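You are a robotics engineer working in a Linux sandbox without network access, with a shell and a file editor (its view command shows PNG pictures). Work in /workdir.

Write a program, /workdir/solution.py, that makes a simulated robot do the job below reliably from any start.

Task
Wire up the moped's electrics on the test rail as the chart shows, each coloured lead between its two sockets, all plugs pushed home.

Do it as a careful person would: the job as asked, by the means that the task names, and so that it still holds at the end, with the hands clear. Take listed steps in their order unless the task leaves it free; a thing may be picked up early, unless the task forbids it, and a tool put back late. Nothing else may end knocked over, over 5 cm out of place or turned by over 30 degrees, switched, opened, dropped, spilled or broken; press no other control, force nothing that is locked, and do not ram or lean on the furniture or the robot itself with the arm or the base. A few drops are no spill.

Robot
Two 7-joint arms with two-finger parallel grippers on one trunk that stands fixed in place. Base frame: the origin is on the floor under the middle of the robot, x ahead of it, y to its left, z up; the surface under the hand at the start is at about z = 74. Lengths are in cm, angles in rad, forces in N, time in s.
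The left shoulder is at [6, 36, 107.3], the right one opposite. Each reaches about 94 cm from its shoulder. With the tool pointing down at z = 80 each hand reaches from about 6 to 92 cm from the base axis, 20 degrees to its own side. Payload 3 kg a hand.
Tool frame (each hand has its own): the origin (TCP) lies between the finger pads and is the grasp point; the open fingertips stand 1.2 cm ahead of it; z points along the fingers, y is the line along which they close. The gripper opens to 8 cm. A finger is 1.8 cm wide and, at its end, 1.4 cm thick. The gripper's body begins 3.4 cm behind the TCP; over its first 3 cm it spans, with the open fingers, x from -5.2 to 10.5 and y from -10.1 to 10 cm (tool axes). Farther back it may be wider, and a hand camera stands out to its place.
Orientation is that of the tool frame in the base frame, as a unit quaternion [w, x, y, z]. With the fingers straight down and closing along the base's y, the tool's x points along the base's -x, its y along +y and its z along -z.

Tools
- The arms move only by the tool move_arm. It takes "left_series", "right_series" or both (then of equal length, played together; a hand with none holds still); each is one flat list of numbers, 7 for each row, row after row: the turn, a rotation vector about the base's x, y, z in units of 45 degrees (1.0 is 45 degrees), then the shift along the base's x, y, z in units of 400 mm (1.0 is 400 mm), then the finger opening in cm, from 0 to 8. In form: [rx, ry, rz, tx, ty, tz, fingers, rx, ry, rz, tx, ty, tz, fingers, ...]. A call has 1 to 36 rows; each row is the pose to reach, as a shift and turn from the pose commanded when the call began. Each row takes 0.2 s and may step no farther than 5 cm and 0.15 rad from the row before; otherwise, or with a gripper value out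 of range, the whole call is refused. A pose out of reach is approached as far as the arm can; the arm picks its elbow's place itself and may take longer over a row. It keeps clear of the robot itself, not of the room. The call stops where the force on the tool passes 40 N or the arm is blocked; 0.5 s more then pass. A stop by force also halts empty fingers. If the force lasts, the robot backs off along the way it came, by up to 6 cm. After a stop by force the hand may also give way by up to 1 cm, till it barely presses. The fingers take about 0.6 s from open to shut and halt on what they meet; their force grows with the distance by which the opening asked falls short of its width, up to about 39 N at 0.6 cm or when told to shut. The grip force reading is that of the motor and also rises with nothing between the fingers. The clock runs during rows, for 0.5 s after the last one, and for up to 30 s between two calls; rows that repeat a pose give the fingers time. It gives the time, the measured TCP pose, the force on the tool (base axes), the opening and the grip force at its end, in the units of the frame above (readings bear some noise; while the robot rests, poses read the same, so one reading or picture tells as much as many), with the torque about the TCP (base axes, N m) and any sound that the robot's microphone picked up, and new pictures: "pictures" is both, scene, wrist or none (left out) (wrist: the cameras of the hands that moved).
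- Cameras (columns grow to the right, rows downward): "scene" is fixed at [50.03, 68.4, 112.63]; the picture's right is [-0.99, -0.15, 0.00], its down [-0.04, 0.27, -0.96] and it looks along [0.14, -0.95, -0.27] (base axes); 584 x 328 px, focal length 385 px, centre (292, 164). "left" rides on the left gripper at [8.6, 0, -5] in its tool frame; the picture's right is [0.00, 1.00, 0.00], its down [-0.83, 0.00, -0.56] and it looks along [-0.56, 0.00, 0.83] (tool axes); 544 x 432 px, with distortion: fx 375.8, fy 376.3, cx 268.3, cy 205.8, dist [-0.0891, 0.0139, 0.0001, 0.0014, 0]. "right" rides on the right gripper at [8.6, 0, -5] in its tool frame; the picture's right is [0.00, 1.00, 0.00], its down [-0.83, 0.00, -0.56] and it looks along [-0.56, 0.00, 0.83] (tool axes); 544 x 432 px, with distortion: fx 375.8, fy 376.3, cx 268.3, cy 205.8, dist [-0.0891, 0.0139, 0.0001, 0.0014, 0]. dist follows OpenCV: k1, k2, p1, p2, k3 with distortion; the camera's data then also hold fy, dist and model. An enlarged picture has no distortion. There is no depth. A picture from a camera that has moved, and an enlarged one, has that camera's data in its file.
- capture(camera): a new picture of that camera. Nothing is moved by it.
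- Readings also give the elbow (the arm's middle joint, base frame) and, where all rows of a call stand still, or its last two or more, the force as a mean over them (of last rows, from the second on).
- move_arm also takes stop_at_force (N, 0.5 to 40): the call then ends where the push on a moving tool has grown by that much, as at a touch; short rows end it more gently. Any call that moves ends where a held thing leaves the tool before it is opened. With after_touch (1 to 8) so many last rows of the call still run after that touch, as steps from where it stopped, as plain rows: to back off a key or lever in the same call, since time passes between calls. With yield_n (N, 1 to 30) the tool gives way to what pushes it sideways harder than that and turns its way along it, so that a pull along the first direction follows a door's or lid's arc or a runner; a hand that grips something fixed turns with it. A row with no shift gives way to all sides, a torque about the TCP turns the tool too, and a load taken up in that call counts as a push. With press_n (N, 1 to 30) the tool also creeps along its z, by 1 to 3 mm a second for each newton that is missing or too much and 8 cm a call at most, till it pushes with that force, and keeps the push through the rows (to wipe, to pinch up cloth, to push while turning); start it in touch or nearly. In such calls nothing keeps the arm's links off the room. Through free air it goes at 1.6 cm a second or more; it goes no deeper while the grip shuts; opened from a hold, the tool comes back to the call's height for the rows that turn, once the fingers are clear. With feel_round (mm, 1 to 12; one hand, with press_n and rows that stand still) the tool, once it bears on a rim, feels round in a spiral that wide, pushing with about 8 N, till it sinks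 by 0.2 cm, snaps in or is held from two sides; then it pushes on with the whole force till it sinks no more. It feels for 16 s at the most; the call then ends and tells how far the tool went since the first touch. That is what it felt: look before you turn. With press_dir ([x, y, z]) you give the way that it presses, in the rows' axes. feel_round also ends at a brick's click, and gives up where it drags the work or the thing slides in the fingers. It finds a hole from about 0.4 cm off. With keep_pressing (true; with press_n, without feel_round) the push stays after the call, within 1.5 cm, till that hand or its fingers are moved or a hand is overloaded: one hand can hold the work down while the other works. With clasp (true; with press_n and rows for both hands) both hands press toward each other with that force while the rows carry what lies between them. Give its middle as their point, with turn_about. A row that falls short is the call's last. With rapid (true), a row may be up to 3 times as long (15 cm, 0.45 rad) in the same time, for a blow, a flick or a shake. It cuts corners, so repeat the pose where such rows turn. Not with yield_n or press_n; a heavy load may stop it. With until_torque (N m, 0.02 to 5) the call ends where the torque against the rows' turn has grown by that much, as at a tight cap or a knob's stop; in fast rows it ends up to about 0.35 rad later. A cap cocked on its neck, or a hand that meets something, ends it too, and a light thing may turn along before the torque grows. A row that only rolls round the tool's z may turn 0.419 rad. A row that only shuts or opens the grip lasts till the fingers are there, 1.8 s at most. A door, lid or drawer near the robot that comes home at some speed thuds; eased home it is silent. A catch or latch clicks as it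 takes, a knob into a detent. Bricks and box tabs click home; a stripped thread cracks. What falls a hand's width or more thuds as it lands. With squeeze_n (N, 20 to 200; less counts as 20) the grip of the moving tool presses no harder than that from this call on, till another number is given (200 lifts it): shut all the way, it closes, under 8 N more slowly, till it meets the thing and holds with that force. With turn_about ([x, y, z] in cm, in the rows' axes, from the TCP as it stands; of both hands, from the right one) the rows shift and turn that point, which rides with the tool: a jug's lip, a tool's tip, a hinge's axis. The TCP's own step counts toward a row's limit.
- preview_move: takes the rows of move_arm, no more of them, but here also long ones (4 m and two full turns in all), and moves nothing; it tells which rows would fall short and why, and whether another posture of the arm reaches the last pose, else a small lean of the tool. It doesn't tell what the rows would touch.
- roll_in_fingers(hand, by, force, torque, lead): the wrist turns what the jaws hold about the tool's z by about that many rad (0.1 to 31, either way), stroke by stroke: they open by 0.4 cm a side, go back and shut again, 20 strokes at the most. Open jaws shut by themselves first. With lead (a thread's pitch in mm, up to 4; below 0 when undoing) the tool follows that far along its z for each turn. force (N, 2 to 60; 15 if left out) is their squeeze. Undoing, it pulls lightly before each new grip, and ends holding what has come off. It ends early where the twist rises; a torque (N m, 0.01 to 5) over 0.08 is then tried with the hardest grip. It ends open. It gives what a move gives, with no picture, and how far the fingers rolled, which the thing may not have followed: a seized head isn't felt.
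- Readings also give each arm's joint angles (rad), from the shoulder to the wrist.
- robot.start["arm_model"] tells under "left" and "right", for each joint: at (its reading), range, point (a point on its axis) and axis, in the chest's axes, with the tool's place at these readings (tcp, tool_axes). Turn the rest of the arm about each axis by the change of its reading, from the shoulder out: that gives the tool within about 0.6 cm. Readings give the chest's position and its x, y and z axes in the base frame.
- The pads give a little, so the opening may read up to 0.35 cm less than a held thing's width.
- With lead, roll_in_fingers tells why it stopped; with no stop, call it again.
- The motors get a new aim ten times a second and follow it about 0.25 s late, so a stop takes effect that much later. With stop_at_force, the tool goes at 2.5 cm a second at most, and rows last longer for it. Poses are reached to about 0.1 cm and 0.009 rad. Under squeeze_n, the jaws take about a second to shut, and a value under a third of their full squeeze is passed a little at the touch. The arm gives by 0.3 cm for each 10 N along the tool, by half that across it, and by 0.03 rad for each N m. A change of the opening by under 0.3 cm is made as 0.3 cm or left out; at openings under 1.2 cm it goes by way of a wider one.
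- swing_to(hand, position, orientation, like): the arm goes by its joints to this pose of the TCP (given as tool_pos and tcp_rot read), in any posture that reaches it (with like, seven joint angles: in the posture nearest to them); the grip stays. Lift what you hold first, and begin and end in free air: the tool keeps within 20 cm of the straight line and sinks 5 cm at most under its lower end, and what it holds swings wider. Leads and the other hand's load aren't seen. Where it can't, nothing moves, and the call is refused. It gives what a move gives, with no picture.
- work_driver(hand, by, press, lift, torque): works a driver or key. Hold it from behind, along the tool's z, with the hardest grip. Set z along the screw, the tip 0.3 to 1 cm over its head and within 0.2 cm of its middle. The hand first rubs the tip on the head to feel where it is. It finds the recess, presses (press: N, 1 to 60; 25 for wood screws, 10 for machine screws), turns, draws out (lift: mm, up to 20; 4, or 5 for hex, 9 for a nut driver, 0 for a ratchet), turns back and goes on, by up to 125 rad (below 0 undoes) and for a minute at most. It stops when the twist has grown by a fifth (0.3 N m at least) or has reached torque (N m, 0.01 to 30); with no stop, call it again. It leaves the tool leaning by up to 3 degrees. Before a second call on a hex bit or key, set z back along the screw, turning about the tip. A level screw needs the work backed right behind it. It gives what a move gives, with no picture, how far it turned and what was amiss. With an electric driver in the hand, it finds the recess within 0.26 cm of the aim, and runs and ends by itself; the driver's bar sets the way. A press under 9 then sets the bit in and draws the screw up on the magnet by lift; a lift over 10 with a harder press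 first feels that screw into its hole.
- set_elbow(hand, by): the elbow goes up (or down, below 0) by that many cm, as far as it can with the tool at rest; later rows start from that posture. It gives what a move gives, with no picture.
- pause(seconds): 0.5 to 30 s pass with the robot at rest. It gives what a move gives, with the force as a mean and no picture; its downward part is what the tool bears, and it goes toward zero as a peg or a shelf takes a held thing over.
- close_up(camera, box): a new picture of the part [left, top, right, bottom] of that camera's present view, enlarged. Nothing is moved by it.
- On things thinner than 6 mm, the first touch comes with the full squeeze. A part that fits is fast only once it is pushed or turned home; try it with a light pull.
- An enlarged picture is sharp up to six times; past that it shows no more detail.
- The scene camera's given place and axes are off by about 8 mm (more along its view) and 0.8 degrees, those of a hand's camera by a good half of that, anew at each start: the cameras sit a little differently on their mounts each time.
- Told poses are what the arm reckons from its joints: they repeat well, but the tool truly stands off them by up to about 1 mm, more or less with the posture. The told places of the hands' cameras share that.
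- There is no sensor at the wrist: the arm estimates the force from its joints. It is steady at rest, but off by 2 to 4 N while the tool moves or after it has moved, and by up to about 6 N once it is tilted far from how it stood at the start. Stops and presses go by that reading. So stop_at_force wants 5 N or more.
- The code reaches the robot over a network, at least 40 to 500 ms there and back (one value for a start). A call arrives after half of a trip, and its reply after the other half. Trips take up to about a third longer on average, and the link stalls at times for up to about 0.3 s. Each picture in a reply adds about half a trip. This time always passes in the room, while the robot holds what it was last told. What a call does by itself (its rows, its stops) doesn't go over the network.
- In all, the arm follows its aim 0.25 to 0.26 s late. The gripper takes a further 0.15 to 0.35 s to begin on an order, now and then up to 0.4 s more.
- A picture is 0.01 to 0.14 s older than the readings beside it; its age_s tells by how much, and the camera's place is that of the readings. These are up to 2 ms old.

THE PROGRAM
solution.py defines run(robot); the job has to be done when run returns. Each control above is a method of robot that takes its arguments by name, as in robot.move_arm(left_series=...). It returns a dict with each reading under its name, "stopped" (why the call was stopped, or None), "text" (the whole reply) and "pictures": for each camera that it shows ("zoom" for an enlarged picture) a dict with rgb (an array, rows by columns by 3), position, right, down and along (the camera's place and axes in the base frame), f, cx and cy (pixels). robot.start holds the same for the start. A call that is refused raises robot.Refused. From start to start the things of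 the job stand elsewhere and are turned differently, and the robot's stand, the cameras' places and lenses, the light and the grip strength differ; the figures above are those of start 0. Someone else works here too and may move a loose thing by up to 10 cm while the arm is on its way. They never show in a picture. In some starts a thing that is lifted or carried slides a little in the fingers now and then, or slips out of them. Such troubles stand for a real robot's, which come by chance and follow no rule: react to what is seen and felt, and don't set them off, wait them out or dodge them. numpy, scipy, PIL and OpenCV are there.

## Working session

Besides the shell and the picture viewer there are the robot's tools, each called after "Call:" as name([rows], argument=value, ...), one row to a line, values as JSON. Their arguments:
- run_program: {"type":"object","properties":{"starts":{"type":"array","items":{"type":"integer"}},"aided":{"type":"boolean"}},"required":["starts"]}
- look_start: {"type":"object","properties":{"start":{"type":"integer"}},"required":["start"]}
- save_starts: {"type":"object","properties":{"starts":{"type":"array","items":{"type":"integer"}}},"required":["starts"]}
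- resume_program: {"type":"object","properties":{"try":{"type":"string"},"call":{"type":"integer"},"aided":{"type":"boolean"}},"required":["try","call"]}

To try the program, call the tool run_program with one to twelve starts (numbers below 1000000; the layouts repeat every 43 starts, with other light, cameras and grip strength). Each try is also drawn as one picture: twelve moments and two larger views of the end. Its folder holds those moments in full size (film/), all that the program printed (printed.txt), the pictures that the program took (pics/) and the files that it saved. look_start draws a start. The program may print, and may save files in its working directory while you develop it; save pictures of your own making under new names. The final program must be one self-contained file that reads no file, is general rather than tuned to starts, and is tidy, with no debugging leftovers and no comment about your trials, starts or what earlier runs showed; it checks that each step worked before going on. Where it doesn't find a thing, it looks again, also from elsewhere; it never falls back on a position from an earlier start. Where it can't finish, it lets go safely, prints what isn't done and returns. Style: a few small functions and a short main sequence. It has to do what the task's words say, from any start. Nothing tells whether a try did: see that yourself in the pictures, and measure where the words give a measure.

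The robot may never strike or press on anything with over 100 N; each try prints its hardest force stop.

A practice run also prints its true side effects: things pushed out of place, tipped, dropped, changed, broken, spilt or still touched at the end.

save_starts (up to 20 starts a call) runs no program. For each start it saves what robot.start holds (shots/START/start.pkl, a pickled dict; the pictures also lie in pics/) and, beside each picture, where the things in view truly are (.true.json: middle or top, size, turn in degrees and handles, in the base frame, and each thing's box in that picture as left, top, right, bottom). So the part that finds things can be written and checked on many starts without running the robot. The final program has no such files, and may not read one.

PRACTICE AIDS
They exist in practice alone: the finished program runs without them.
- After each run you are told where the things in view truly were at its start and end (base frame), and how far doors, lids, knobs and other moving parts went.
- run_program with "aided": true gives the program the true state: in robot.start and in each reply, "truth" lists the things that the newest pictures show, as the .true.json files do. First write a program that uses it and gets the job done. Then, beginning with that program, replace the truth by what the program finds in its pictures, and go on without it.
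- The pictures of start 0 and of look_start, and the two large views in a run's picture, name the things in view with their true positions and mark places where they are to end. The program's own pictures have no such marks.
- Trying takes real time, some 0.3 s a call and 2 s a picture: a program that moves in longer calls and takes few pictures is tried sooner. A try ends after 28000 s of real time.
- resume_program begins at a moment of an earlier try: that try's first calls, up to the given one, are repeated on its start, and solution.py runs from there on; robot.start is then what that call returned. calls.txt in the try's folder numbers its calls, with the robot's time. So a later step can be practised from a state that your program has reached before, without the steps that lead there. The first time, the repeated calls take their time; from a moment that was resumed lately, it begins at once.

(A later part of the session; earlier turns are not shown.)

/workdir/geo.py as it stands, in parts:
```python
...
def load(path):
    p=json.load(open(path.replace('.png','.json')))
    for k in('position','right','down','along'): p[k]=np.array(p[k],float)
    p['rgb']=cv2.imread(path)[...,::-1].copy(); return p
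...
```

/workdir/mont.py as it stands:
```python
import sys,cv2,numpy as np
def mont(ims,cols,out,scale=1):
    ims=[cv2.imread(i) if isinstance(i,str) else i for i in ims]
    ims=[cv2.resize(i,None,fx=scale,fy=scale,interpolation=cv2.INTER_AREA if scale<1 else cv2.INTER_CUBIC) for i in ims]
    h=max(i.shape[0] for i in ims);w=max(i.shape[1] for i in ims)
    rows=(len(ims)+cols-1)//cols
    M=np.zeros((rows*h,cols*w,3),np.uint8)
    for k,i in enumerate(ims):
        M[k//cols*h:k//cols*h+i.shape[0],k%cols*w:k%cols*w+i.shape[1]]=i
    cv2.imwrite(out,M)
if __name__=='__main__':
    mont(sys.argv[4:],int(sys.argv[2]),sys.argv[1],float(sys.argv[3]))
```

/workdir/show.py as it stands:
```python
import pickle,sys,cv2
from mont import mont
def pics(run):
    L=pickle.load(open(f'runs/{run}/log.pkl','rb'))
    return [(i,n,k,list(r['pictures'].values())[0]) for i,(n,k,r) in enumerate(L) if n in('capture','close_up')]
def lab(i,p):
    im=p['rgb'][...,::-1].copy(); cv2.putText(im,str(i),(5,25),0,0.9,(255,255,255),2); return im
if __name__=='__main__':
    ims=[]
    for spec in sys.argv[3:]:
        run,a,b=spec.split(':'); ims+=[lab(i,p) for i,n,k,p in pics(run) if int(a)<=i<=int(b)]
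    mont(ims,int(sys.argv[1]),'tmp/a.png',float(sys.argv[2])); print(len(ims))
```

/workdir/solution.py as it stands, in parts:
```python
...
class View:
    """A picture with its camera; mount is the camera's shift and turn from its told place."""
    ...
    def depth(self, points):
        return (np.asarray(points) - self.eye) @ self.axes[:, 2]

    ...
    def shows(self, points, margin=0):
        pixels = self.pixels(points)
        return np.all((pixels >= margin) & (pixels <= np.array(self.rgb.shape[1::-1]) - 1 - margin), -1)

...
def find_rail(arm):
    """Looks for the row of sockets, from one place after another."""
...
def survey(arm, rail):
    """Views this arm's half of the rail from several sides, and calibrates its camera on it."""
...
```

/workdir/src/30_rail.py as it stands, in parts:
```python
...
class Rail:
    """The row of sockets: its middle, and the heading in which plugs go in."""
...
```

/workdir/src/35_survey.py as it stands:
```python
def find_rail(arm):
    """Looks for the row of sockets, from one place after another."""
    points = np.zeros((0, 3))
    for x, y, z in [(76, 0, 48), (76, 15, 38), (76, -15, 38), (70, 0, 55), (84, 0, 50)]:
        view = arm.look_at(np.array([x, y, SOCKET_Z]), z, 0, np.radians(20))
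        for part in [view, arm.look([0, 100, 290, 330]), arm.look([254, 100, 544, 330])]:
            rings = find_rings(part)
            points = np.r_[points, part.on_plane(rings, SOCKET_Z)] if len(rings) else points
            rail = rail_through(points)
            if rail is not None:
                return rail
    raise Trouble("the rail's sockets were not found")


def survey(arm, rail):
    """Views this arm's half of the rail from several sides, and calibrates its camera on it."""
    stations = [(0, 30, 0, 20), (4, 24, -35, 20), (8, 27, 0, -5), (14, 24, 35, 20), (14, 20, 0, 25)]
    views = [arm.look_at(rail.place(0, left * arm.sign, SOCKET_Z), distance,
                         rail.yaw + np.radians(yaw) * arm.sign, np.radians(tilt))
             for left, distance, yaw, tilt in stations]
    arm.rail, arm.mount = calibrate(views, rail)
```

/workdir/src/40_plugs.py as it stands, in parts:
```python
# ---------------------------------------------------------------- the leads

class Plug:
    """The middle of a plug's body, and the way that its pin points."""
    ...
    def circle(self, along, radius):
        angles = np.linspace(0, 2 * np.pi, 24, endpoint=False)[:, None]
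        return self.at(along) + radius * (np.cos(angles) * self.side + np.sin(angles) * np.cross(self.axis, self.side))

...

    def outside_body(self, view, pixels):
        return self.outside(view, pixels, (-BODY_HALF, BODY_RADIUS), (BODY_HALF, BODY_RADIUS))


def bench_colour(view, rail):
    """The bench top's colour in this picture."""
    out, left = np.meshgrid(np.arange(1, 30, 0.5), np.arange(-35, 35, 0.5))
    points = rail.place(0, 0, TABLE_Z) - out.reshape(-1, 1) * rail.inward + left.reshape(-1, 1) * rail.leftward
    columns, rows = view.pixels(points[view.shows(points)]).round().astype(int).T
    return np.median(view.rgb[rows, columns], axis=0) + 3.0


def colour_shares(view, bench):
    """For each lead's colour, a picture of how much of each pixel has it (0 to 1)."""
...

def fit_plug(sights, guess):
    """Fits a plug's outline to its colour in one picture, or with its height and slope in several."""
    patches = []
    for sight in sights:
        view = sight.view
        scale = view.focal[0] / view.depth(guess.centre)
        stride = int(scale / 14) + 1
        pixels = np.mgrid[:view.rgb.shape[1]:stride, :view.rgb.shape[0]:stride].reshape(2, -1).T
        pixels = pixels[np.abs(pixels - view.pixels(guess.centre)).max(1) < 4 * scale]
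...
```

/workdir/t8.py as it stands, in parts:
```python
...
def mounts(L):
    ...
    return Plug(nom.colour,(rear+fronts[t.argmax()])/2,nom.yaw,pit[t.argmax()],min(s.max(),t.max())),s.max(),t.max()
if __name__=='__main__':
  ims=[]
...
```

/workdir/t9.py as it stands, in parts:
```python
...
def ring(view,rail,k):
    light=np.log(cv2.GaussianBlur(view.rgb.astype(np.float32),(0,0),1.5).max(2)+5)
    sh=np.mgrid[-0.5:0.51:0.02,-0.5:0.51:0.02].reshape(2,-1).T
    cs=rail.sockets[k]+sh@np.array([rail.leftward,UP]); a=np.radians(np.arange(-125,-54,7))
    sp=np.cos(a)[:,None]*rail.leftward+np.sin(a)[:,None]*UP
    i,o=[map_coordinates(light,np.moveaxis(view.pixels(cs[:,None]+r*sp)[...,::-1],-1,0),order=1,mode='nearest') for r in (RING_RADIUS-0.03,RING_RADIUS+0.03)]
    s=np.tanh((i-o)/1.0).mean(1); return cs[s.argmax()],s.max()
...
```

View /workdir/tmp/a.png

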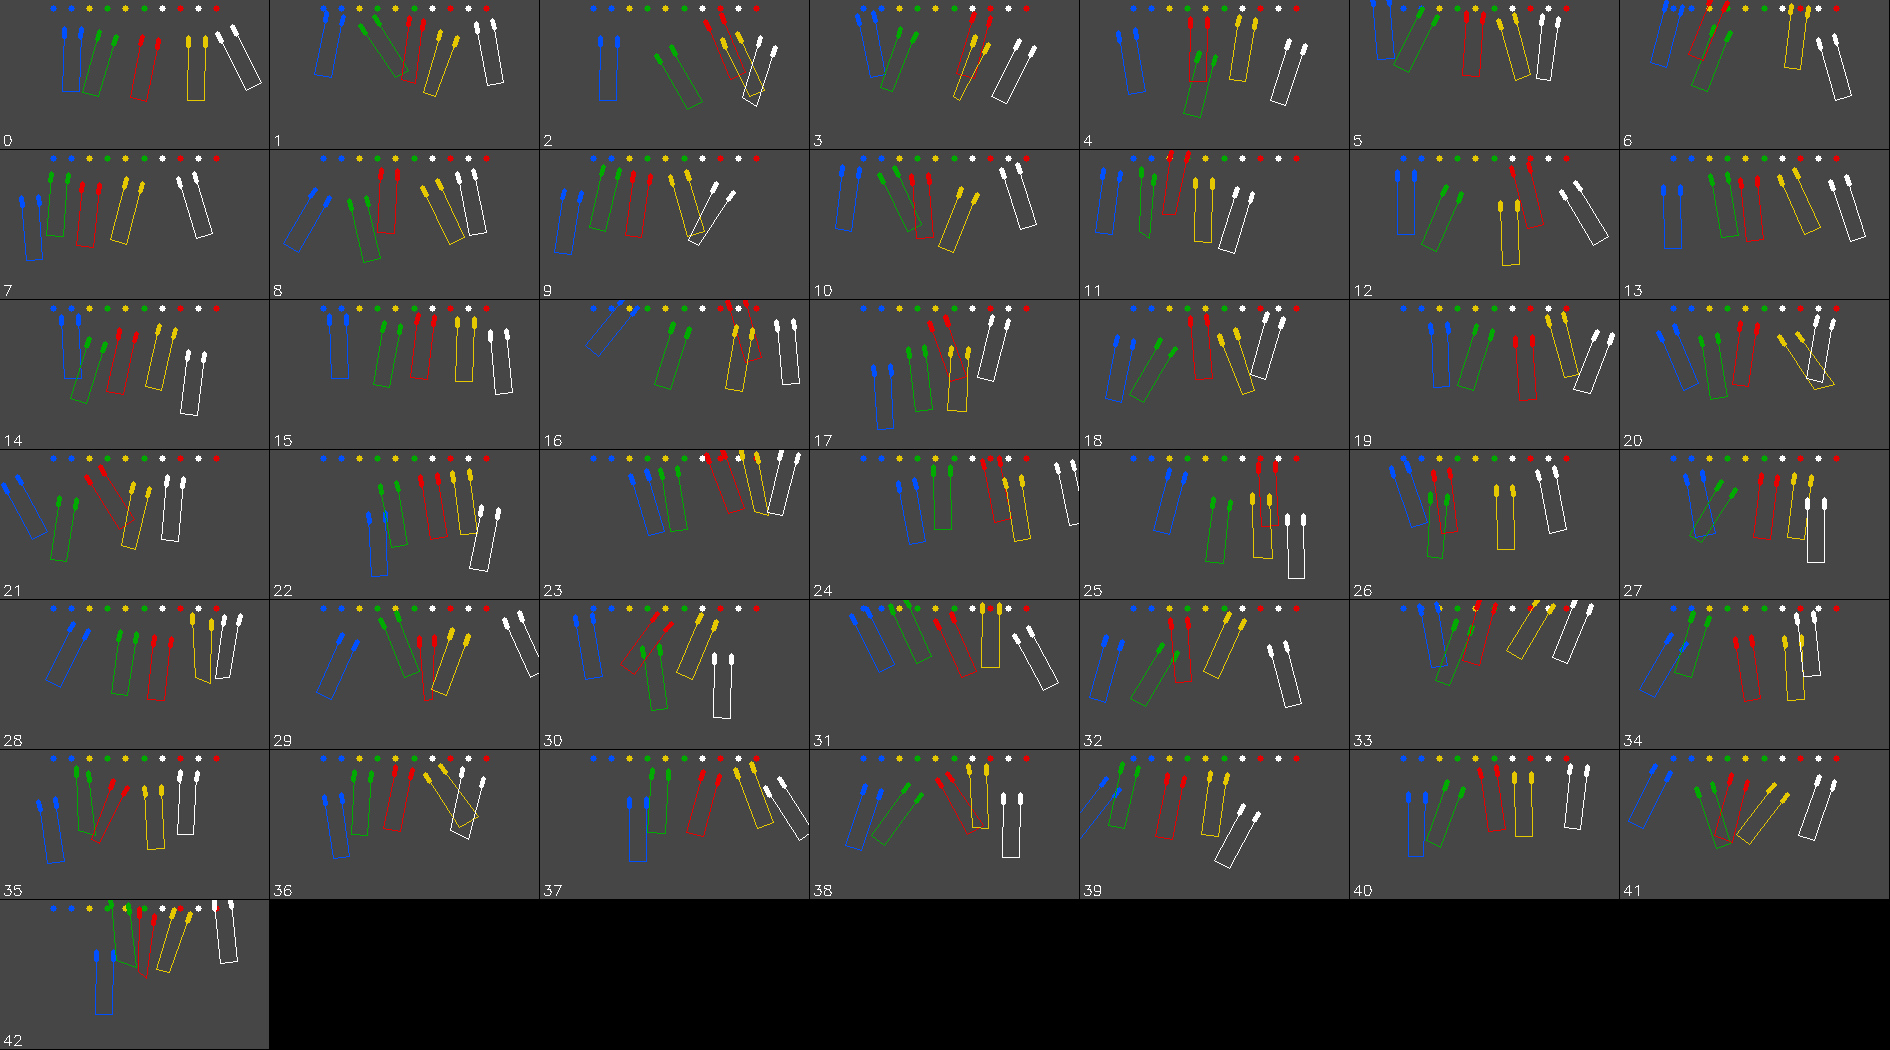

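```bash
cd /workdir && mkdir -p old && cp -r src old/src_v1 && python3 - <<'E'
import pickle
print({(pickle.load(open(f'shots/{s}/start.pkl','rb'))['pictures'][c]['rgb'].shape) for s in range(45) for c in ('left','right')})
import numpy as np
print(np.ptp([[pickle.load(open(f'shots/{s}/start.pkl','rb'))['pictures'][c][k] for k in('f','cx','cy')] for s in range(45) for c in ('left','right')],axis=0))
E
cat > src/00_head.py <<'E'
"""Wires the moped's test rail: five leads, ten plugs, each pushed home into the socket that the chart gives it.

The hands' cameras are first calibrated on the rail's sockets. Then, step by step, the bench is looked over and either
a plug is put in, or a lead is towed to free ground because it is in the way or its plug cannot be taken cleanly.
"""
from collections import Counter

import cv2
import numpy as np
from scipy.ndimage import map_coordinates
from scipy.optimize import least_squares
from scipy.spatial.transform import Rotation

# The rail's sockets from left to right, and the wiring chart.
SOCKETS = ["COIL", "SPARK", "POWER", "HORN", "FEED", "BEEP", "DIP", "REAR", "HEAD", "TAIL"]
CHART = {"green": ("BEEP", "HORN"), "white": ("DIP", "HEAD"), "blue": ("SPARK", "COIL"),
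         "yellow": ("POWER", "FEED"), "red": ("REAR", "TAIL")}
WIRING = {colour: sorted(SOCKETS.index(name) for name in names) for colour, names in CHART.items()}

# Tints against the bench top: log(red / green), log(blue / green). White is told by its brightness.
TINTS = {"blue": (-0.38, 0.77), "green": (-0.71, -0.45), "red": (1.29, 0.03), "yellow": (0.31, -1.33)}

# The work, in cm.
TABLE_Z = 74.0
SOCKET_Z, SOCKET_PITCH, RING_RADIUS = TABLE_Z + 4.0, 5.2, 0.95
BODY_RADIUS, BODY_HALF, PIN_LENGTH, SLEEVE_LENGTH = 0.64, 1.3, 1.3, 0.8
LYING_Z = TABLE_Z + BODY_RADIUS
LEAD_LENGTH, LOOP_DEPTH = 40, 21  # from plug to plug; how far out from the rail a plugged-in lead lies

# The hand, in cm in the tool frame.
CAMERA_AT, CAMERA_ALONG = np.array([8.6, 0, -5]), np.array([-0.56, 0, 0.83])
HAND_CORNERS = np.array([[x, side * y, z] for side in (1, -1) for x, y, z in
                         [(-2.2, 10.2, -3.4), (2.2, 10.2, -3.4), (-5.3, 4, -4.5), (10.5, 4.5, -4), (8, 7, -25)]])
FINGER_THICKNESS = 1.4
FINGER_ROW, FINGER_BOX = 315, [168, 264, 368, 424]  # where the fingers show in a hand's picture

# How the hand works.
TILT = np.radians(22)  # with a plug: keeps the gripper off the rail, and its camera off the bench
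GRIP_Z, GRIP_BACK = TABLE_Z + 1.45, 0.5  # the TCP at a plug: its height, and how far behind the body's middle
PINCH_Z, CARRY_Z, SAFE_Z = TABLE_Z + 1.2, TABLE_Z + 8, TABLE_Z + 18
OPENING = 2.4
UP = np.array([0.0, 0.0, 1.0])


class Trouble(Exception):
    """A step did not work out."""


def heading(yaw):
    return np.array([np.cos(yaw), np.sin(yaw), 0.0])


def hand_turn(yaw, tilt):
    """Fingers down, then tipped toward the heading yaw by tilt; the camera is behind them."""
    return Rotation.from_euler("z", yaw) * Rotation.from_euler("y", np.pi - tilt)


def wrap(angle):
    return (angle + np.pi) % (2 * np.pi) - np.pi


def at_height(point, z):
    return np.array([point[0], point[1], z])


def apart(a, b):
    """The distance in plan."""
    return np.linalg.norm((a - b)[..., :2], axis=-1)


E
cat > src/20_arm.py <<'E'
class Arm:
    """One arm with its camera. aim and aim_turn are the pose that it was last told."""

    def __init__(self, robot, side):
        self.robot, self.side, self.sign = robot, side, 1 if side == "left" else -1
        self.mount, self.rail, self.opening = np.zeros(6), None, 8.0
        self.read(robot.start)
        self.aim, self.aim_turn = self.position, self.turn

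    def read(self, reply):
        w, x, y, z = reply[self.side + "_tcp_rot"]
        self.position, self.turn = np.array(reply[self.side + "_tool_pos"]), Rotation.from_quat([x, y, z, w])
        self.force, self.width = np.array(reply[self.side + "_force"]), reply[self.side + "_grip_width"]
        self.stopped, self.snapped = reply["stopped"], "snap" in reply["text"]

    def series(self, poses, step=None):
        """The rows of move_arm through these poses (position, turn); without step, one long row for each."""
        rows, here, facing = [], self.aim, self.aim_turn
        for position, turn in poses:
            twist = (turn * facing.inv()).as_rotvec()
            count = int(max(np.linalg.norm(position - here) / step, np.linalg.norm(twist) / 0.14)) + 1 if step else 1
            for part in np.arange(1, count + 1) / count:
                turned = Rotation.from_rotvec(twist * part) * facing * self.aim_turn.inv()
                shift = here + (position - here) * part - self.aim
                rows += [*(turned.as_rotvec() / (np.pi / 4)), *(shift / 40), self.opening]
            here, facing = position, turn
        return [float(value) for value in rows]

    def reaches(self, poses):
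        reply = self.robot.preview_move(**{self.side + "_series": self.series(poses)})
        return "fall short" not in reply["text"]

    def move(self, position=None, turn=None, opening=None, step=4.0, **options):
        """Goes straight to the pose; tells whether it got there without a stop."""
        pose = (self.aim if position is None else np.array(position, float), self.aim_turn if turn is None else turn)
        self.opening = self.opening if opening is None else opening
        while True:
            rows = self.series([pose], step)
            self.read(self.robot.move_arm(**{self.side + "_series": rows[:7 * 36]}, **options))
            last = np.array(rows[:7 * 36][-7:])
            if self.stopped:
                self.aim, self.aim_turn = self.position, self.turn
                return False
            self.aim = self.aim + 40 * last[3:6]
            self.aim_turn = Rotation.from_rotvec(last[:3] * np.pi / 4) * self.aim_turn
            if len(rows) <= 7 * 36:
                return True

    def travel(self, position, turn=None, opening=None, step=4.0, **options):
        """A move that has to arrive."""
        arrived = self.move(position, turn, opening, step, **options)
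        miss, twist = self.position - self.aim, (self.turn * self.aim_turn.inv()).as_rotvec()
        self.aim = self.aim + miss * (0.4 if np.linalg.norm(miss) < 0.2 else 1)
        self.aim_turn = Rotation.from_rotvec(twist * (0.4 if np.linalg.norm(twist) < 0.012 else 1)) * self.aim_turn
        if not arrived or np.linalg.norm(miss) > 1.5 or np.linalg.norm(twist) > 0.15:
            raise Trouble(f"the {self.side} hand did not get to its place ({self.stopped or 'it fell short'})")

    def press(self, direction, force):
        """Pushes on with this force, then takes most of it off again; tells whether something snapped in."""
        rows = self.series([(self.aim, self.aim_turn)] * 10)
        self.read(self.robot.move_arm(**{self.side + "_series": rows}, press_n=force, press_dir=list(direction)))
        self.aim, self.aim_turn, snapped = self.position, self.turn, self.snapped
        if not self.stopped:
            self.move(self.aim - 0.022 * force * direction)
        return snapped

    def look(self, box=None):
        if box is None:
            return View(self.robot.capture(camera=self.side)["pictures"][self.side], self.mount)
        return View(self.robot.close_up(camera=self.side, box=box)["pictures"]["zoom"], self.mount)

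    def look_at(self, point, distance, yaw, tilt, box=None):
        """Takes a picture with the point in its middle."""
        turn = hand_turn(yaw, tilt)
        self.travel(point - turn.apply(CAMERA_AT + distance * CAMERA_ALONG), turn, OPENING)
        return self.look(box)

    def let_go(self):
        """Opens and rises gently; a cable that hangs on a finger is shed by opening wider."""
        for opening in (4.5, 6.0, 8.0):
            if self.position[2] > SAFE_Z - 1:
                return
            low = self.aim
            self.move(opening=opening)
            if not self.move(at_height(low, SAFE_Z), stop_at_force=12):
                self.move((low + self.aim) / 2)

    def park(self):
        place = np.array([46, 46 * self.sign, 108])
        if np.linalg.norm(self.position - place) > 1:
            if self.position[2] < SAFE_Z - 1:
                self.travel(at_height(self.aim, SAFE_Z))
            self.travel(place, hand_turn(0, 0))


def arm_for(arms, poses):
    """The nearer arm that reaches the poses, or None; the other one is parked. poses(rail) lists them."""
    y = np.mean([position[1] for position, _ in poses(arms[0].rail)])
    near, far = sorted(arms, key=lambda arm: -arm.sign * y)
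    for arm, other in [(near, far), (far, near)]:
        other.park()
        if arm.reaches(poses(arm.rail)):
            return arm
    return None


E
python3 - <<'E'
s=open('/workdir/src/40_plugs.py').read()
a=s.index('def bench_colour'); b=s.index('def fit_plug')
head=s[:a]
mid='''def colour_shares(view, rail):
    """For each lead's colour, a picture of how much of each pixel has it (0 to 1)."""
    out, left = np.mgrid[1:45:0.5, -35:35:0.5].reshape(2, -1, 1)
    points = rail.place(out, left, TABLE_Z)
    columns, rows = view.pixels(points[view.shows(points)]).round().astype(int).T
    bench = np.median(view.rgb[rows, columns], axis=0).astype(np.float32) + 3
    ratio = (cv2.GaussianBlur(view.rgb.astype(np.float32), (0, 0), 0.8) + 3) / bench
    tint = np.log(ratio[..., ::2] / ratio[..., 1:2])
    shares = {}
    for colour, (a, b) in TINTS.items():
        along = (tint[..., 0] * a + tint[..., 1] * b) / (a * a + b * b)
        across = np.abs(tint[..., 0] * b - tint[..., 1] * a) / (a * a + b * b)
        shares[colour] = np.clip((along - 0.15) / 0.7, 0, 1) * (across < 0.55 * along)
    light = ratio.min(2)
    around = cv2.medianBlur(np.clip(light[::4, ::4] * 80, 0, 255).astype(np.uint8), 31) / 80
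    around = np.maximum(cv2.resize(around, light.shape[::-1]), 0.6)
    shares["white"] = np.clip((light / around - 1.15) / 0.6, 0, 1) * (np.linalg.norm(tint - 0.08, axis=2) < 0.3)
    return {colour: share.astype(np.float32) for colour, share in shares.items()}


def fit_lying_plug(view, shares, guess):
    """Fits the outline of a plug that lies on the bench to its colour in a picture."""
    scale = view.focal[0] / view.depth(guess.centre)
    stride = int(scale / 14) + 1
    pixels = np.mgrid[:view.rgb.shape[1]:stride, :view.rgb.shape[0]:stride].reshape(2, -1).T
    pixels = pixels[np.abs(pixels - view.pixels(guess.centre)).max(1) < 4 * scale]
    pixels = pixels[guess.outside(view, pixels, (-2.4, 1.15), (2.0, 1.15)) < 0]
    there = {colour: share[pixels[:, 1], pixels[:, 0]] for colour, share in shares.items()}
    seen = there.pop(guess.colour)
    uncovered = np.max(list(there.values()), 0) < np.maximum(seen, 0.25)
    pixels, seen = pixels[uncovered], seen[uncovered]
    parts = [((-BODY_HALF, BODY_RADIUS), (BODY_HALF, BODY_RADIUS)),
             ((-BODY_HALF - SLEEVE_LENGTH, 0.28), (-BODY_HALF, 0.38)), ((-3.2, 0.19), (-BODY_HALF, 0.19))]

    def posed(x):
        return Plug(guess.colour, at_height(guess.centre[:2] + x[:2], LYING_Z), wrap(guess.yaw + x[2]))

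    def drawn(plug):
        outside = np.min([plug.outside(view, pixels, *part) for part in parts], 0)
        return 0.5 - 0.5 * np.tanh(outside / (0.7 + 0.02 * scale))

    if len(seen) < 50:
        return posed(np.zeros(3))
    plug = posed(least_squares(lambda x: drawn(posed(x)) - seen, np.zeros(3),
                               x_scale=0.2, xtol=1e-3, ftol=1e-3, max_nfev=20).x)
    plug.match = 1 - np.abs(drawn(plug) - seen).sum() / max(drawn(plug).sum(), 1)
    return plug


def find_circle(view, rail, centres, radius, degrees):
    """Of these centres, the one whose circle, facing out from the rail, is best outlined on black at these angles."""
    light = np.log(cv2.GaussianBlur(view.rgb.astype(np.float32), (0, 0), 1.5).max(2) + 5)
    spokes = np.outer(np.cos(np.radians(degrees)), rail.leftward) + np.outer(np.sin(np.radians(degrees)), UP)
    inner, outer = [map_coordinates(light, view.pixels(centres[:, None] + r * spokes).T[::-1], order=1, mode="nearest")
                    for r in (radius - 0.04, radius + 0.04)]
    scores = np.tanh((inner - outer) / 0.4).mean(0)
    return centres[scores.argmax()], scores.max()


def find_hole(view, rail, socket, degrees):
    """Where this picture shows the socket, by the edge of its ring."""
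    shifts = np.mgrid[-0.4:0.41:0.02, -0.4:0.41:0.02].reshape(2, -1).T @ [rail.leftward, UP]
    hole, score = find_circle(view, rail, rail.sockets[socket] + shifts, RING_RADIUS, degrees)
    return hole if score > 0.8 else rail.sockets[socket]


def find_held_plug(view, rail, expected):
    """The plug between the fingers, seen from behind: by the rims of its rear and its front."""
    ray = expected.at(-BODY_HALF) - view.eye
    shifts = np.mgrid[-0.8:0.81:0.1, -0.36:0.37:0.02, -0.7:0.71:0.02].reshape(3, -1).T
    rears = expected.at(-BODY_HALF) + shifts @ [ray / np.linalg.norm(ray), rail.leftward, UP]
    rear, rear_score = find_circle(view, rail, rears, BODY_RADIUS, np.r_[-60:21:10, 160:241:10])
    pitches = np.radians(np.arange(-12, 25, 0.25))[:, None]
    fronts = rear + 2 * BODY_HALF * (np.cos(pitches) * rail.inward + np.sin(pitches) * UP)
    front, front_score = find_circle(view, rail, fronts, BODY_RADIUS, np.arange(50, 131, 10))
    pitch = np.arcsin((front - rear)[2] / (2 * BODY_HALF))
    return Plug(expected.colour, (rear + front) / 2, rail.yaw, pitch, min(rear_score, front_score))


'''
head=head.replace('''    def outside_body(self, view, pixels):
        return self.outside(view, pixels, (-BODY_HALF, BODY_RADIUS), (BODY_HALF, BODY_RADIUS))

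''','').replace('the leads','plugs in pictures',1)
open('/workdir/src/40_plugs.py','w').write(head+mid)
E
cat > src/50_bench.py <<'E'
# ---------------------------------------------------------------- the leads on the bench

CELL = 0.15


def grown(mask, by):
    size = 2 * round(by / CELL) + 1
    return cv2.dilate(mask.astype(np.uint8), cv2.getStructuringElement(cv2.MORPH_ELLIPSE, (size, size))) > 0


def pieces(mask):
    return cv2.connectedComponents(mask.astype(np.uint8))[0] - 1


def without_specks(mask):
    _, labels, stats, _ = cv2.connectedComponentsWithStats(mask.astype(np.uint8))
    return mask & (stats[:, cv2.CC_STAT_AREA] * CELL ** 2 > 1.1)[labels]


class Bench:
    """A plan of the leads in front of the rail; each cell is taken from the picture that sees it most from above."""

    def __init__(self, views, rail, filled):
        self.views, self.rail, self.filled = views, rail, filled
        self.shares = [colour_shares(view, rail) for view in views]
        self.out, self.left = np.mgrid[47.5:0.3:-CELL, -42:42:CELL]
        self.points = rail.place(self.out[..., None], self.left[..., None], TABLE_Z + 0.4)
        pixels = [view.pixels(self.points).astype(np.float32) for view in views]
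        slants = np.array([np.where(view.shows(self.points, 8) & (at[..., 1] < FINGER_ROW),
                                    apart(self.points, view.eye), np.inf) for view, at in zip(views, pixels)])
        self.source = slants.argmin(0)
        self.plans = {colour: np.choose(self.source, [cv2.remap(shares[colour], at, None, cv2.INTER_LINEAR)
                                                      for shares, at in zip(self.shares, pixels)])
                      * np.isfinite(slants.min(0)) for colour in WIRING}
        self.masks = {colour: without_specks(plan > 0.25) for colour, plan in self.plans.items()}

    def cells(self, points):
        rows = np.round((self.out[0, 0] - self.rail.out(points)) / CELL).astype(int)
        columns = np.round((self.rail.left(points) - self.left[0, 0]) / CELL).astype(int)
        return np.clip(rows, 0, self.out.shape[0] - 1), np.clip(columns, 0, self.out.shape[1] - 1)

    def free_sockets(self, colour):
        return [socket for socket in WIRING[colour] if socket not in self.filled]

    def others(self, colour):
        """Where the other leads are. Those in sockets hang above the bench, so they get a margin."""
        return np.any([grown(mask, 0 if len(self.free_sockets(other)) == 2 else 0.8)
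                       for other, mask in self.masks.items() if other != colour], 0)

    def guesses(self, colour):
        """Rough poses of whatever has a plug's shape."""
        x, y = np.mgrid[-24:25, -24:25] * CELL
        yaws, scores = np.radians(np.arange(-180, 180, 12)), []
        for yaw in yaws:
            along, across = x * np.cos(yaw) + y * np.sin(yaw), np.abs(y * np.cos(yaw) - x * np.sin(yaw))
            areas = [(0.8, (np.abs(along) < 1.2) & (across < 0.55)),
                     (0.2, (np.abs(along + 2.3) < 0.5) & (across < 0.2)),
                     (-0.5, (np.abs(along) < 1.2) & (np.abs(across - 1.15) < 0.2)),
                     (-0.3, (np.abs(along - 2.4) < 0.4) & (across < 0.5))]
            kernel = sum(weight * area / area.sum() for weight, area in areas)
            scores.append(cv2.filter2D(self.plans[colour], -1, kernel, borderType=cv2.BORDER_CONSTANT))
        best, way = np.max(scores, 0), np.argmax(scores, 0)
        for socket in set(WIRING[colour]) & self.filled:
            best[apart(self.points, self.rail.sockets[socket]) < 2.8] = 0
        while best.max() > 0.4:
            cell = np.unravel_index(best.argmax(), best.shape)
            yield Plug(colour, at_height(self.points[cell], LYING_Z), self.rail.yaw + yaws[way[cell]])
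            best[apart(self.points, self.points[cell]) < 1.3] = 0

    def plugs(self, colour):
        """The lead's loose plugs, from left to right."""
        fits, kept = [], []
        for _, guess in zip(range(4), self.guesses(colour)):
            source = self.source[self.cells(guess.centre)]
            fits += [fit_lying_plug(self.views[source], self.shares[source], Plug(colour, guess.centre, yaw))
                     for yaw in (guess.yaw, guess.yaw + np.pi)]
        for plug in sorted(fits, key=lambda plug: -plug.match):
            if plug.match > 0.5 and all(apart(plug.centre, other.centre) > 1.2 for other in kept):
                kept.append(plug)
        return sorted(kept[:len(self.free_sockets(colour))], key=lambda plug: -self.rail.left(plug.centre))

    def fingers_fit(self, colour, others, point, yaw, opening):
        """Whether the open fingers can come down round this point with nothing but its own lead between them."""
        along, across = np.mgrid[-1.7:1.7:0.1, -1:1.01:0.04].reshape(2, -1, 1)
        across = across * (opening / 2 + FINGER_THICKNESS + 0.2)
        cells = self.cells(point + along * heading(yaw) + across * heading(yaw + np.pi / 2))
        own = self.masks[colour][cells] & (np.abs(across[:, 0]) > opening / 2 + 0.1)
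        return np.sum(others[cells] | own) < 4

    def in_lane(self, colour, other):
        """Whether the lead lies where the other one will hang when it is plugged in."""
        high, low = self.rail.left(self.rail.sockets[WIRING[other]])
        lane = (self.out < LOOP_DEPTH + 1.5) & (self.left > low - 2) & (self.left < high + 2)
        return np.sum(self.masks[colour] & lane) * CELL ** 2 > 0.6

    def lies_on(self, colour, other):
        """Whether the lead crosses over the other one, which then shows in pieces."""
        bridges = grown(self.masks[colour], 0.3) & grown(self.masks[other], 1.0)
        return pieces(self.masks[other] | bridges & ~without_touch(bridges, self.masks[other])) < pieces(self.masks[other])

    def trace(self, colour, start):
        """The length of cable from this point to each cell of the lead."""
        mask = self.masks[colour]
        way = (grown(mask, 0.3) | grown(mask, 1.2) & self.others(colour)).astype(np.uint8)
        lengths, reached = np.full(mask.shape, np.inf), (apart(self.points, start) < 0.8).astype(np.uint8)
        for count in range(int(LEAD_LENGTH / CELL)):
            shape = cv2.MORPH_CROSS if count % 2 else cv2.MORPH_RECT
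            reached = cv2.dilate(reached, cv2.getStructuringElement(shape, (3, 3))) & way
            lengths[(reached > 0) & mask & np.isinf(lengths)] = 0.8 + count * CELL
        return lengths

    def cable_at(self, colour, point):
        """The middle and the heading of the stretch of cable round this point, or None if it is no plain stretch."""
        near = self.points[self.masks[colour] & (apart(self.points, point) < 1.4)]
        if len(near) < 12:
            return None
        spreads, axes = np.linalg.eigh(np.cov(near[:, :2].T))
        if spreads[0] > 0.27 ** 2 or spreads[1] < 0.6 ** 2:
            return None
        return near.mean(0), wrap(2 * (np.arctan2(axes[1, 1], axes[0, 1]) - self.rail.yaw)) / 2 + self.rail.yaw

    def free_spot(self, colour, end, trail):
        """Where to put the point of a lead that is trail cm from its end, so that this end comes to lie in the open."""
        spots = self.points[(self.out < 44.5) & (self.out > 12) & (np.abs(self.left) < 30)][::47]
        for socket in set(WIRING[colour]) & self.filled:
            slack = apart(spots, self.rail.sockets[socket]) - (LEAD_LENGTH - 10 - trail)
            spots = spots[slack <= max(slack.min(), 0)]
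        ends = spots + (end - spots) * np.minimum(trail / np.maximum(apart(spots, end), 0.1), 1)[:, None]
        crowd = cv2.GaussianBlur(self.others(colour).astype(np.float32), (0, 0), 2.5 / CELL)
        aside = np.abs(self.rail.left(ends) - self.rail.left(self.rail.sockets[WIRING[colour]]).mean())
        costs = 150 * crowd[self.cells(ends)] + 50 * crowd[self.cells(spots)] + 50 * crowd[self.cells((spots + ends) / 2)] \
            - np.minimum(self.rail.out(ends), LOOP_DEPTH + 7) - 0.2 * self.rail.out(spots) \
            + 0.2 * aside + 0.15 * apart(spots, end)
        return spots[costs.argmin()]


def look_over(arm, filled, attempt):
    """Maps the bench from four places, which differ a little from one attempt to the next."""
    rail, side = arm.rail, np.sign(arm.rail.left(arm.position)) or 1
    shift = 2.5 * np.sin(2.2 * attempt)
    views = [arm.look_at(rail.place(out, left * side + shift, TABLE_Z), 43, rail.yaw, np.radians(-18))
             for out, left in [(11, 13), (26, 13), (26, -13), (11, -13)]]
    return Bench(views, rail, filled)


E
python3 - <<'E'
s=open('/workdir/src/50_bench.py').read()
s=s.replace('''        bridges = grown(self.masks[colour], 0.3) & grown(self.masks[other], 1.0)
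        return pieces(self.masks[other] | bridges & ~without_touch(bridges, self.masks[other])) < pieces(self.masks[other])
''','''        under = self.masks[other]
        return pieces(under | grown(self.masks[colour] & grown(under, 0.8), 0.6) & grown(under, 0.8)) < pieces(under)
''')
open('/workdir/src/50_bench.py','w').write(s)
E
cat > src/60_steps.py <<'E'
# ---------------------------------------------------------------- taking, towing and plugging in

def yaw_with_room(rail, point, yaw, tilt, leeway):
    """The heading nearest to yaw at which a hand at this point clears the rail and the plugs in it, or None."""
    for change in np.radians(np.arange(0, leeway + 1, 3)):
        trial = yaw - change * np.sign(wrap(yaw - rail.yaw))
        corners = point + hand_turn(trial, tilt).apply(HAND_CORNERS)
        if np.all(rail.out(corners) > np.where(corners[:, 2] < SOCKET_Z + 1.2, 3.6, 0.7)):
            return trial
    return None


def plan_grip(bench, plug):
    """The hand's heading and opening for this plug, or None if it cannot be taken cleanly."""
    point = at_height(plug.at(-GRIP_BACK), GRIP_Z)
    yaw = yaw_with_room(bench.rail, point, plug.yaw, TILT, 21)
    if yaw is None:
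        return None
    opening = OPENING + 2 * abs(np.sin(plug.yaw - yaw))
    return (yaw, opening) if bench.fingers_fit(plug.colour, bench.others(plug.colour), point, yaw, opening) else None


def plan_pinch(bench, colour, end, wanted):
    """A free place on the cable about wanted cm from this end: its point, the hand's heading and that length."""
    lengths, others = bench.trace(colour, end), bench.others(colour)
    usable = np.isfinite(lengths) & (lengths > 3.5) & (np.abs(bench.left) < 38)
    points, lengths = bench.points[usable][::5], lengths[usable][::5]
    for index in np.argsort(np.abs(lengths - wanted)):
        stretch = bench.cable_at(colour, points[index])
        if stretch is not None:
            point = at_height(stretch[0], PINCH_Z)
            yaw = yaw_with_room(bench.rail, point, stretch[1], 0, 24)
            if yaw is not None and bench.fingers_fit(colour, others, point, yaw, OPENING):
                return point, yaw, lengths[index]
    raise Trouble(f"no free place to take the {colour} lead by")


def close_on(arm, point, turn, least, most):
    """Comes down to the point and shuts the fingers on something of a width between least and most."""
    arm.travel(point + 4 * UP, turn)
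    arm.move(point, step=0.6, stop_at_force=8)
    if arm.position[2] > point[2] + 0.25:
        raise Trouble("the fingers came down on something")
    arm.move(opening=0)
    if not least < arm.width < most:
        raise Trouble(f"the fingers shut to {arm.width:.2f} cm, which is not what they came for")


def set_down(arm, spot, z):
    """Lays what the hand holds on the bench and lets go."""
    if arm.move(at_height(spot, CARRY_Z), step=2, stop_at_force=12):
        arm.move(at_height(spot, z + 0.4), step=1, stop_at_force=8)
    arm.let_go()


def tow(arms, bench, colour, attempt):
    """Takes a lead by its cable and draws it to free ground: a loose one by its middle, else by its free end."""
    rail, loose = bench.rail, len(bench.free_sockets(colour)) == 2
    ends = [plug.centre for plug in bench.plugs(colour)] or [guess.centre for guess in bench.guesses(colour)][:1]
    if not ends:
        raise Trouble(f"no plug of the {colour} lead was seen")
    end = min(ends, key=rail.out)
    wanted = (LEAD_LENGTH / 2, LEAD_LENGTH / 2, 6, 13)[attempt % 4] if loose else (5, 5, 9, 13)[attempt % 4]
    point, yaw, trail = plan_pinch(bench, colour, end, wanted)
    spot, turn = bench.free_spot(colour, end, trail), hand_turn(yaw, 0)
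    arm = arm_for(arms, lambda _: [(point, turn), (at_height(spot, PINCH_Z), turn)])
    if arm is None:
        raise Trouble(f"neither hand can tow the {colour} lead")
    arm.travel(at_height(point, SAFE_Z), turn, OPENING)
    arm.travel(point + 7 * UP)
    stretch = Bench([arm.look()], arm.rail, bench.filled).cable_at(colour, point)
    if stretch is None:
        raise Trouble(f"the {colour} lead is not where it was")
    close_on(arm, at_height(stretch[0], PINCH_Z), turn, 0.08, 0.7)
    away = at_height(point - end, 0) / apart(point, end)
    away -= max(away @ rail.inward, 0) * rail.inward
    arm.travel(arm.aim + min(4, max(44 - rail.out(point), 0)) * away + 2 * UP, stop_at_force=12)
    if not loose:
        arm.travel(at_height(arm.aim, CARRY_Z), stop_at_force=12)
    set_down(arm, spot, PINCH_Z)
    return arm


def home_pose(rail, socket):
    """Where the TCP is when a plug that sits as it was taken is home in this socket."""
    position = rail.sockets[socket] - (BODY_HALF + GRIP_BACK) * rail.inward + (GRIP_Z - LYING_Z) * UP
    return position, hand_turn(rail.yaw, TILT)


def pick(arm, plug, yaw, opening):
    """Has a last look at the plug from close by, takes it and lifts it."""
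    turn = hand_turn(yaw, TILT)
    above = at_height(plug.at(-GRIP_BACK), GRIP_Z) - turn.apply([0, 0, 7])
    arm.travel(at_height(above, SAFE_Z), turn, opening)
    arm.travel(above)
    view = arm.look()
    near = fit_lying_plug(view, colour_shares(view, arm.rail), plug)
    if near.match < 0.55 or apart(near.centre, plug.centre) > 0.9 or abs(wrap(near.yaw - plug.yaw)) > 0.35:
        raise Trouble(f"the {plug.colour} plug is not where it was")
    close_on(arm, at_height(near.centre - GRIP_BACK * heading(yaw), GRIP_Z), turn, 0.95, 1.36)
    arm.travel(at_height(arm.aim, CARRY_Z), step=2, stop_at_force=12)


def carry(arm, socket):
    """Brings the held plug over the other leads to the front of its socket."""
    rail, (home, turn) = arm.rail, home_pose(arm.rail, socket)
    arm.travel(rail.place(np.clip(rail.out(arm.aim), 12, 20), rail.left(home), CARRY_Z), turn, step=2)
    arm.travel(at_height(home - 2.6 * rail.inward, CARRY_Z), step=2)


def insert(arm, colour, socket):
    """Sights the held plug against the socket, lines it up and pushes it in; tells whether it went in."""
    rail, (nominal, turn) = arm.rail, home_pose(arm.rail, socket)
    for attempt in range(3):
        arm.travel(nominal - 2.6 * rail.inward - 1.4 * UP, turn, step=1.5)
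        view = arm.look(FINGER_BOX)
        expected = Plug(colour, arm.position + GRIP_BACK * rail.inward - (GRIP_Z - LYING_Z) * UP, rail.yaw)
        plug, hole = find_held_plug(view, rail, expected), find_hole(view, rail, socket, np.arange(-125, -54, 7))
        if plug.match < 0.72 or not -9 < np.degrees(plug.pitch) < 6 or plug.centre[2] < expected.centre[2] - 0.5:
            return False
        level = Rotation.from_rotvec(plug.pitch * rail.leftward)
        home = hole - level.apply(plug.at(BODY_HALF) - arm.position)
        arm.travel(home - (PIN_LENGTH + 0.5) * rail.inward, level * turn, step=1)
        arm.move(home, step=0.3, stop_at_force=12)
        if arm.snapped or (home - arm.position) @ rail.inward < PIN_LENGTH - 0.25 or attempt == 2:
            snapped = arm.snapped | arm.press(rail.inward, 30)
            if snapped or (home - arm.position) @ rail.inward < 0.5:
                return True
        arm.move(home - 2.6 * rail.inward, step=0.6)
    return False


def release(arm):
    """Lets go of a plug in its socket and draws back along the fingers."""
    arm.move(opening=OPENING)
    arm.travel(arm.aim - arm.aim_turn.apply([0, 0, 6]), stop_at_force=14)


def plug_in(arms, bench, plug, socket):
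    """Takes this plug to its socket; returns the arm that did it, or None if neither can take it as it lies."""
    grip = plan_grip(bench, plug)
    arm = grip and arm_for(arms, lambda rail: [
        (at_height(plug.centre, SAFE_Z), hand_turn(grip[0], TILT)), (at_height(plug.centre, GRIP_Z), hand_turn(grip[0], TILT)),
        (home_pose(rail, socket)[0] + 1.5 * rail.inward, hand_turn(rail.yaw, TILT))])
    if arm is None:
        return None
    pick(arm, plug, *grip)
    carry(arm, socket)
    if not insert(arm, plug.colour, socket):
        arm.travel(at_height(arm.aim, CARRY_Z))
        set_down(arm, bench.free_spot(plug.colour, arm.position, 0), GRIP_Z)
        raise Trouble(f"the {plug.colour} plug did not go into {SOCKETS[socket]}")
    bench.filled.add(socket)
    release(arm)
    arm.look_at(arm.rail.sockets[socket] - BODY_HALF * arm.rail.inward, 18, arm.rail.yaw, np.radians(0), [188, 142, 348, 270])
    return arm


E
cat > src/70_main.py <<'E'
# ---------------------------------------------------------------- the job

def next_lead(bench, tows):
    """The lead to go on with, and a loose lead that has to be towed out of its way first, if any."""
    loose = [colour for colour in WIRING if len(bench.free_sockets(colour)) == 2]
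    for colour in WIRING:
        if len(bench.free_sockets(colour)) == 1:
            return colour, None
    on_top = {colour: [other for other in loose if other != colour and bench.lies_on(other, colour)] for colour in loose}
    in_way = {colour: [other for other in loose if other != colour and tows[other] < 3
                       and (other in on_top[colour] or bench.in_lane(other, colour))] for colour in loose}
    colour = min(loose, key=lambda colour: len(in_way[colour]))
    if tows[colour] < 3 and any(bench.in_lane(colour, other) and bench.lies_on(other, colour)
                                for other in WIRING if other not in loose):
        return colour, colour
    return colour, min(in_way[colour], key=lambda other: len(on_top[other]), default=None)


def next_plug(bench, colour):
    """The plug to put in next, with its socket. Of two, the one ahead goes first, so that the other stays uncovered."""
    plugs, sockets = bench.plugs(colour), bench.free_sockets(colour)
    if len(plugs) < len(sockets):
        return None
    way = np.mean(bench.rail.sockets[sockets] - [plug.centre for plug in plugs], 0) @ bench.rail.leftward
    return (plugs[0], sockets[0]) if way > 0 else (plugs[-1], sockets[-1])


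def wire_up(arms, filled):
    tows, arm = Counter(), arms[1]
    for step in range(32):
        if len(filled) == len(SOCKETS):
            break
        try:
            arm = min(arms, key=lambda arm: abs(arm.position[1]))
            bench = look_over(arm, filled, step)
            colour, in_way = next_lead(bench, tows)
            choice = None if in_way else next_plug(bench, colour)
            if choice is None or plug_in(arms, bench, *choice) is None:
                colour = in_way or colour
                tows[colour] += 1
                tow(arms, bench, colour, tows[colour] - 1)
        except Trouble as trouble:
            print("Going on after a setback:", trouble)
            for arm in arms:
                arm.let_go()
    look_over(min(arms, key=lambda arm: abs(arm.position[1])), filled, 0)


def run(robot):
    left, right = arms = [Arm(robot, "left"), Arm(robot, "right")]
    filled = set()
    right.park()
    rail = find_rail(left)
    survey(left, rail)
    left.park()
    survey(right, rail)
    wire_up(arms, filled)
    for arm in arms:
        arm.park()
E
cat > dev_tail.py <<'E'


# ---- development logging (not part of the final program)
import pickle, functools, time
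np.set_printoptions(precision=2, suppress=True, linewidth=200)
_LOG = []
_CLOCK = [0]
def note(*a): print(f"[{len(_LOG)} {_CLOCK[0]:.0f}s]", *a, file=open('notes.txt', 'a'))
class Logged:
    def __init__(s, robot): s._r = robot; _LOG.append(('start', {}, robot.start))
    def __getattr__(s, n):
        a = getattr(s._r, n)
        if n in ('start', 'Refused'): return a
        def f(**k):
            r = a(**k); _LOG.append((n, k, r)); _CLOCK[0] = r.get('clock') or _CLOCK[0]
            if r.get('stopped') and 'stop_at_force' not in k: note('   STOP', r['stopped'][:110])
            if n == 'preview_move' and 'fall short' in r['text']: note('   preview', list(k)[0][:5], r['text'][:160].replace('\n', ' '))
            return r
        return f
def _s(v):
    if isinstance(v, Plug): return f"{v.colour}({v.centre[0]:.1f},{v.centre[1]:.1f},{np.degrees(v.yaw):.0f}d,p{np.degrees(v.pitch):.1f},m{v.match:.2f})"
    if isinstance(v, Arm): return v.side
    if isinstance(v, (tuple, list)): return '(' + ' '.join(_s(x) for x in v if not isinstance(x, (Bench, View, Rail, Counter, Rotation))) + ')'
    if isinstance(v, float): return f"{v:.2f}"
    return str(v)
def _trace(name, extra=None, args=True):
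    g = globals()[name]
    def f(*a):
        try: r = g(*a)
        except Trouble as e:
            note(name, 'TROUBLE', e); raise
        note(name, _s(a) if args else '', '->', _s(r), extra(a, r) if extra else ''); return r
    globals()[name] = f
_BENCH = []
_lo = look_over
def look_over(arm, filled, attempt):
    b = _lo(arm, filled, attempt); _BENCH.append((len(_LOG), [v.picture for v in b.views], arm.mount, b.rail.middle, b.rail.yaw, set(filled))); note('--- step', attempt, sorted(filled)); return b
for _n in ('next_lead', 'next_plug', 'plan_grip', 'plan_pinch'): _trace(_n, args=False)
_trace('close_on', lambda a, r: f"w {a[0].width} dz {a[0].position[2] - a[1][2]:.2f}", False)
_trace('find_held_plug', lambda a, r: r.centre - a[2].centre, False)
_trace('set_down')
_trace('pick', args=False)
_trace('insert', lambda a, r: f"{a[0].position - home_pose(a[0].rail, a[2])[0]} F{a[0].force}")
_press = Arm.press
def _p(s, d, f):
    x, sn = s.position[0], s.snapped; r = _press(s, d, f); note('press', f"moved {s.position[0] - x:.2f} snap {sn},{r}"); return r
Arm.press = _p
_run = run
def run(robot):
    try: _run(Logged(robot))
    finally:
        note('end cpu', round(time.process_time())); pickle.dump(_LOG, open('log.pkl', 'wb')); pickle.dump(_BENCH, open('bench.pkl', 'wb'))
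E
cat > build.sh <<'E'
#!/bin/sh
cd /workdir; cat src/*.py > prog.py; if [ "$1" = final ]; then cp prog.py solution.py; else cat prog.py dev_tail.py > solution.py; fi; python3 -c "import solution"
E
chmod +x build.sh; ./build.sh; wc -l prog.py; python3 -m pyflakes prog.py 2>/dev/null | head
```

```text
{(432, 544, 3)}
[0. 0. 0.]
795 prog.py
```

```bash
cd /workdir && wc -l src/*.py && cat > bv.py <<'E'
"""bv.py cols scale run[:steps]... : plan pictures of the benches of a run"""
import sys,pickle,time
from prog import *
from mont import mont
COL=dict(blue=(255,120,40),green=(0,220,0),red=(0,0,255),yellow=(0,220,255),white=(255,255,255))
def photo(b):
    im=np.choose(b.source[...,None],[cv2.remap(v.rgb,v.pixels(b.points).astype(np.float32),None,cv2.INTER_LINEAR) for v in b.views])[...,::-1]
    return np.clip(im*(95/np.median(im[...,1])),0,255).astype(np.uint8)
def draw(b,text='',masks=False):
    im=np.ascontiguousarray(photo(b))
    if masks:
        im//=3
        for c in COL: im[b.masks[c]]=COL[c]
    im=np.ascontiguousarray(np.r_[im,np.zeros((10,im.shape[1],3),np.uint8)])
    for k in range(10):
        c=[c for c in WIRING if k in WIRING[c]][0]; cv2.circle(im,(int(b.cells(b.rail.sockets[k])[1]),im.shape[0]-5),4,COL[c],-1 if k in b.filled else 1)
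    im=np.ascontiguousarray(im[::-1,::-1]); cv2.putText(im,text,(3,im.shape[0]-6),0,0.7,(255,255,255),2); im[:,-2:]=0
    return im
def benches(run):
    return [(i,Bench([View(p,m) for p in P],Rail(mid,yaw),f)) for i,P,m,mid,yaw,f in pickle.load(open(f'runs/{run}/bench.pkl','rb'))]
if __name__=='__main__':
    ims=[]
    for spec in sys.argv[3:]:
        run,*r=spec.split(':'); B=pickle.load(open(f'runs/{run}/bench.pkl','rb'))
        for n,(i,P,m,mid,yaw,f) in list(enumerate(B))[slice(*[int(x) for x in r[:2]]) if r else slice(None)]:
            ims.append(draw(Bench([View(p,m) for p in P],Rail(mid,yaw),f),f'{run[9:]}/{n}',len(r)>2))
    mont(ims,int(sys.argv[1]),'tmp/a.png',float(sys.argv[2])); print(len(ims))
E
cat > t12.py <<'E'
from bv import *
import t8
from show import pics
from collections import Counter
ims=[]
for run,seq in [('010_start11',[0,1,6,8,9,10]),('010_start4',[1,0,6,8])]:
    L=pickle.load(open(f'runs/{run}/log.pkl','rb')); M=t8.mounts(L)
    P=[(i,k['camera'],p) for i,n,k,p in pics(run) if n=='capture' and abs(p['along'][2]+0.9)<0.03 and p['position'][2]>105]
    P=[(p,q) for (i,c,p),(j,d,q) in zip(P[:-1],P[1:]) if c=='left' and d=='right' and j==i+1]
    order=[0,1,6,8,2,4,9,5] if run[-1]=='1' else [1,0,6,8]
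    for n in ([0,5,7] if run[-1]=='1' else [0,3,4]):
        t=time.time(); r=M['left'][0]; b=Bench([View(P[n][0],M['left'][1]),View(P[n][1],M['right'][1])],Rail(r.middle,r.yaw),set(order[:n])); t1=time.time()
        c,w=next_lead(b,Counter()); ch=next_plug(b,c); t2=time.time()
        print(run,n,c,w,ch and (ch[0].centre.round(1),ch[1],plan_grip(b,ch[0])),[(x,y) for x in WIRING for y in WIRING if x!=y and b.lies_on(x,y)])
        im=draw(b,str(n),True); f=lambda p:(int(im.shape[1]-1-b.cells(p)[1]),int(im.shape[0]-1-b.cells(p)[0]))
        c=w or c; end=min([p.centre for p in b.plugs(c)],key=b.rail.out); pt,yaw,tr=plan_pinch(b,c,end,20 if len(b.free_sockets(c))==2 else 5); sp=b.free_spot(c,end,tr)
        cv2.arrowedLine(im,f(pt),f(sp),(255,0,255),2); cv2.line(im,f(pt-2*heading(yaw)),f(pt+2*heading(yaw)),(255,255,0),1); ims.append(im); print('  %.1f %.1f %.1f'%(t1-t,t2-t1,time.time()-t2),tr)
mont(ims,3,'tmp/a.png',0.9)
E
python3 t12.py
```

```text
   70 src/00_head.py
   39 src/10_view.py
  106 src/20_arm.py
   90 src/30_rail.py
   23 src/35_survey.py
  105 src/40_plugs.py
  145 src/50_bench.py
  158 src/60_steps.py
   59 src/70_main.py
  795 total
010_start11 0 blue None (array([69.8, 31.8, 74.6]), 0, (np.float64(-0.12539448732353842), np.float64(2.4))) []
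  0.3 1.4 1.5 20.0
010_start11 5 yellow None (array([65.7,  2.7, 74.6]), 4, None) [('yellow', 'green')]
  0.2 1.4 1.4 5.0
010_start11 7 red None (array([75.7, 10.1, 74.6]), 7, None) [('yellow', 'green'), ('red', 'white')]
  0.2 1.2 2.9 28.7
010_start4 0 blue None (array([67.1, 22.6, 74.6]), 1, (np.float64(0.17137199287059302), np.float64(2.4))) [('green', 'red')]
  0.2 1.3 1.4 20.0
010_start4 3 white None (array([ 62.6, -25.2,  74.6]), 8, (np.float64(-1.0192515877219614), np.float64(2.4))) [('green', 'red'), ('white', 'yellow')]
  0.2 1.4 1.6 5.0
010_start4 4 green yellow (array([60.6,  4.9, 74.6]), 3, None) [('green', 'red'), ('white', 'yellow')]
  0.2 1.2 1.5 20.0
```

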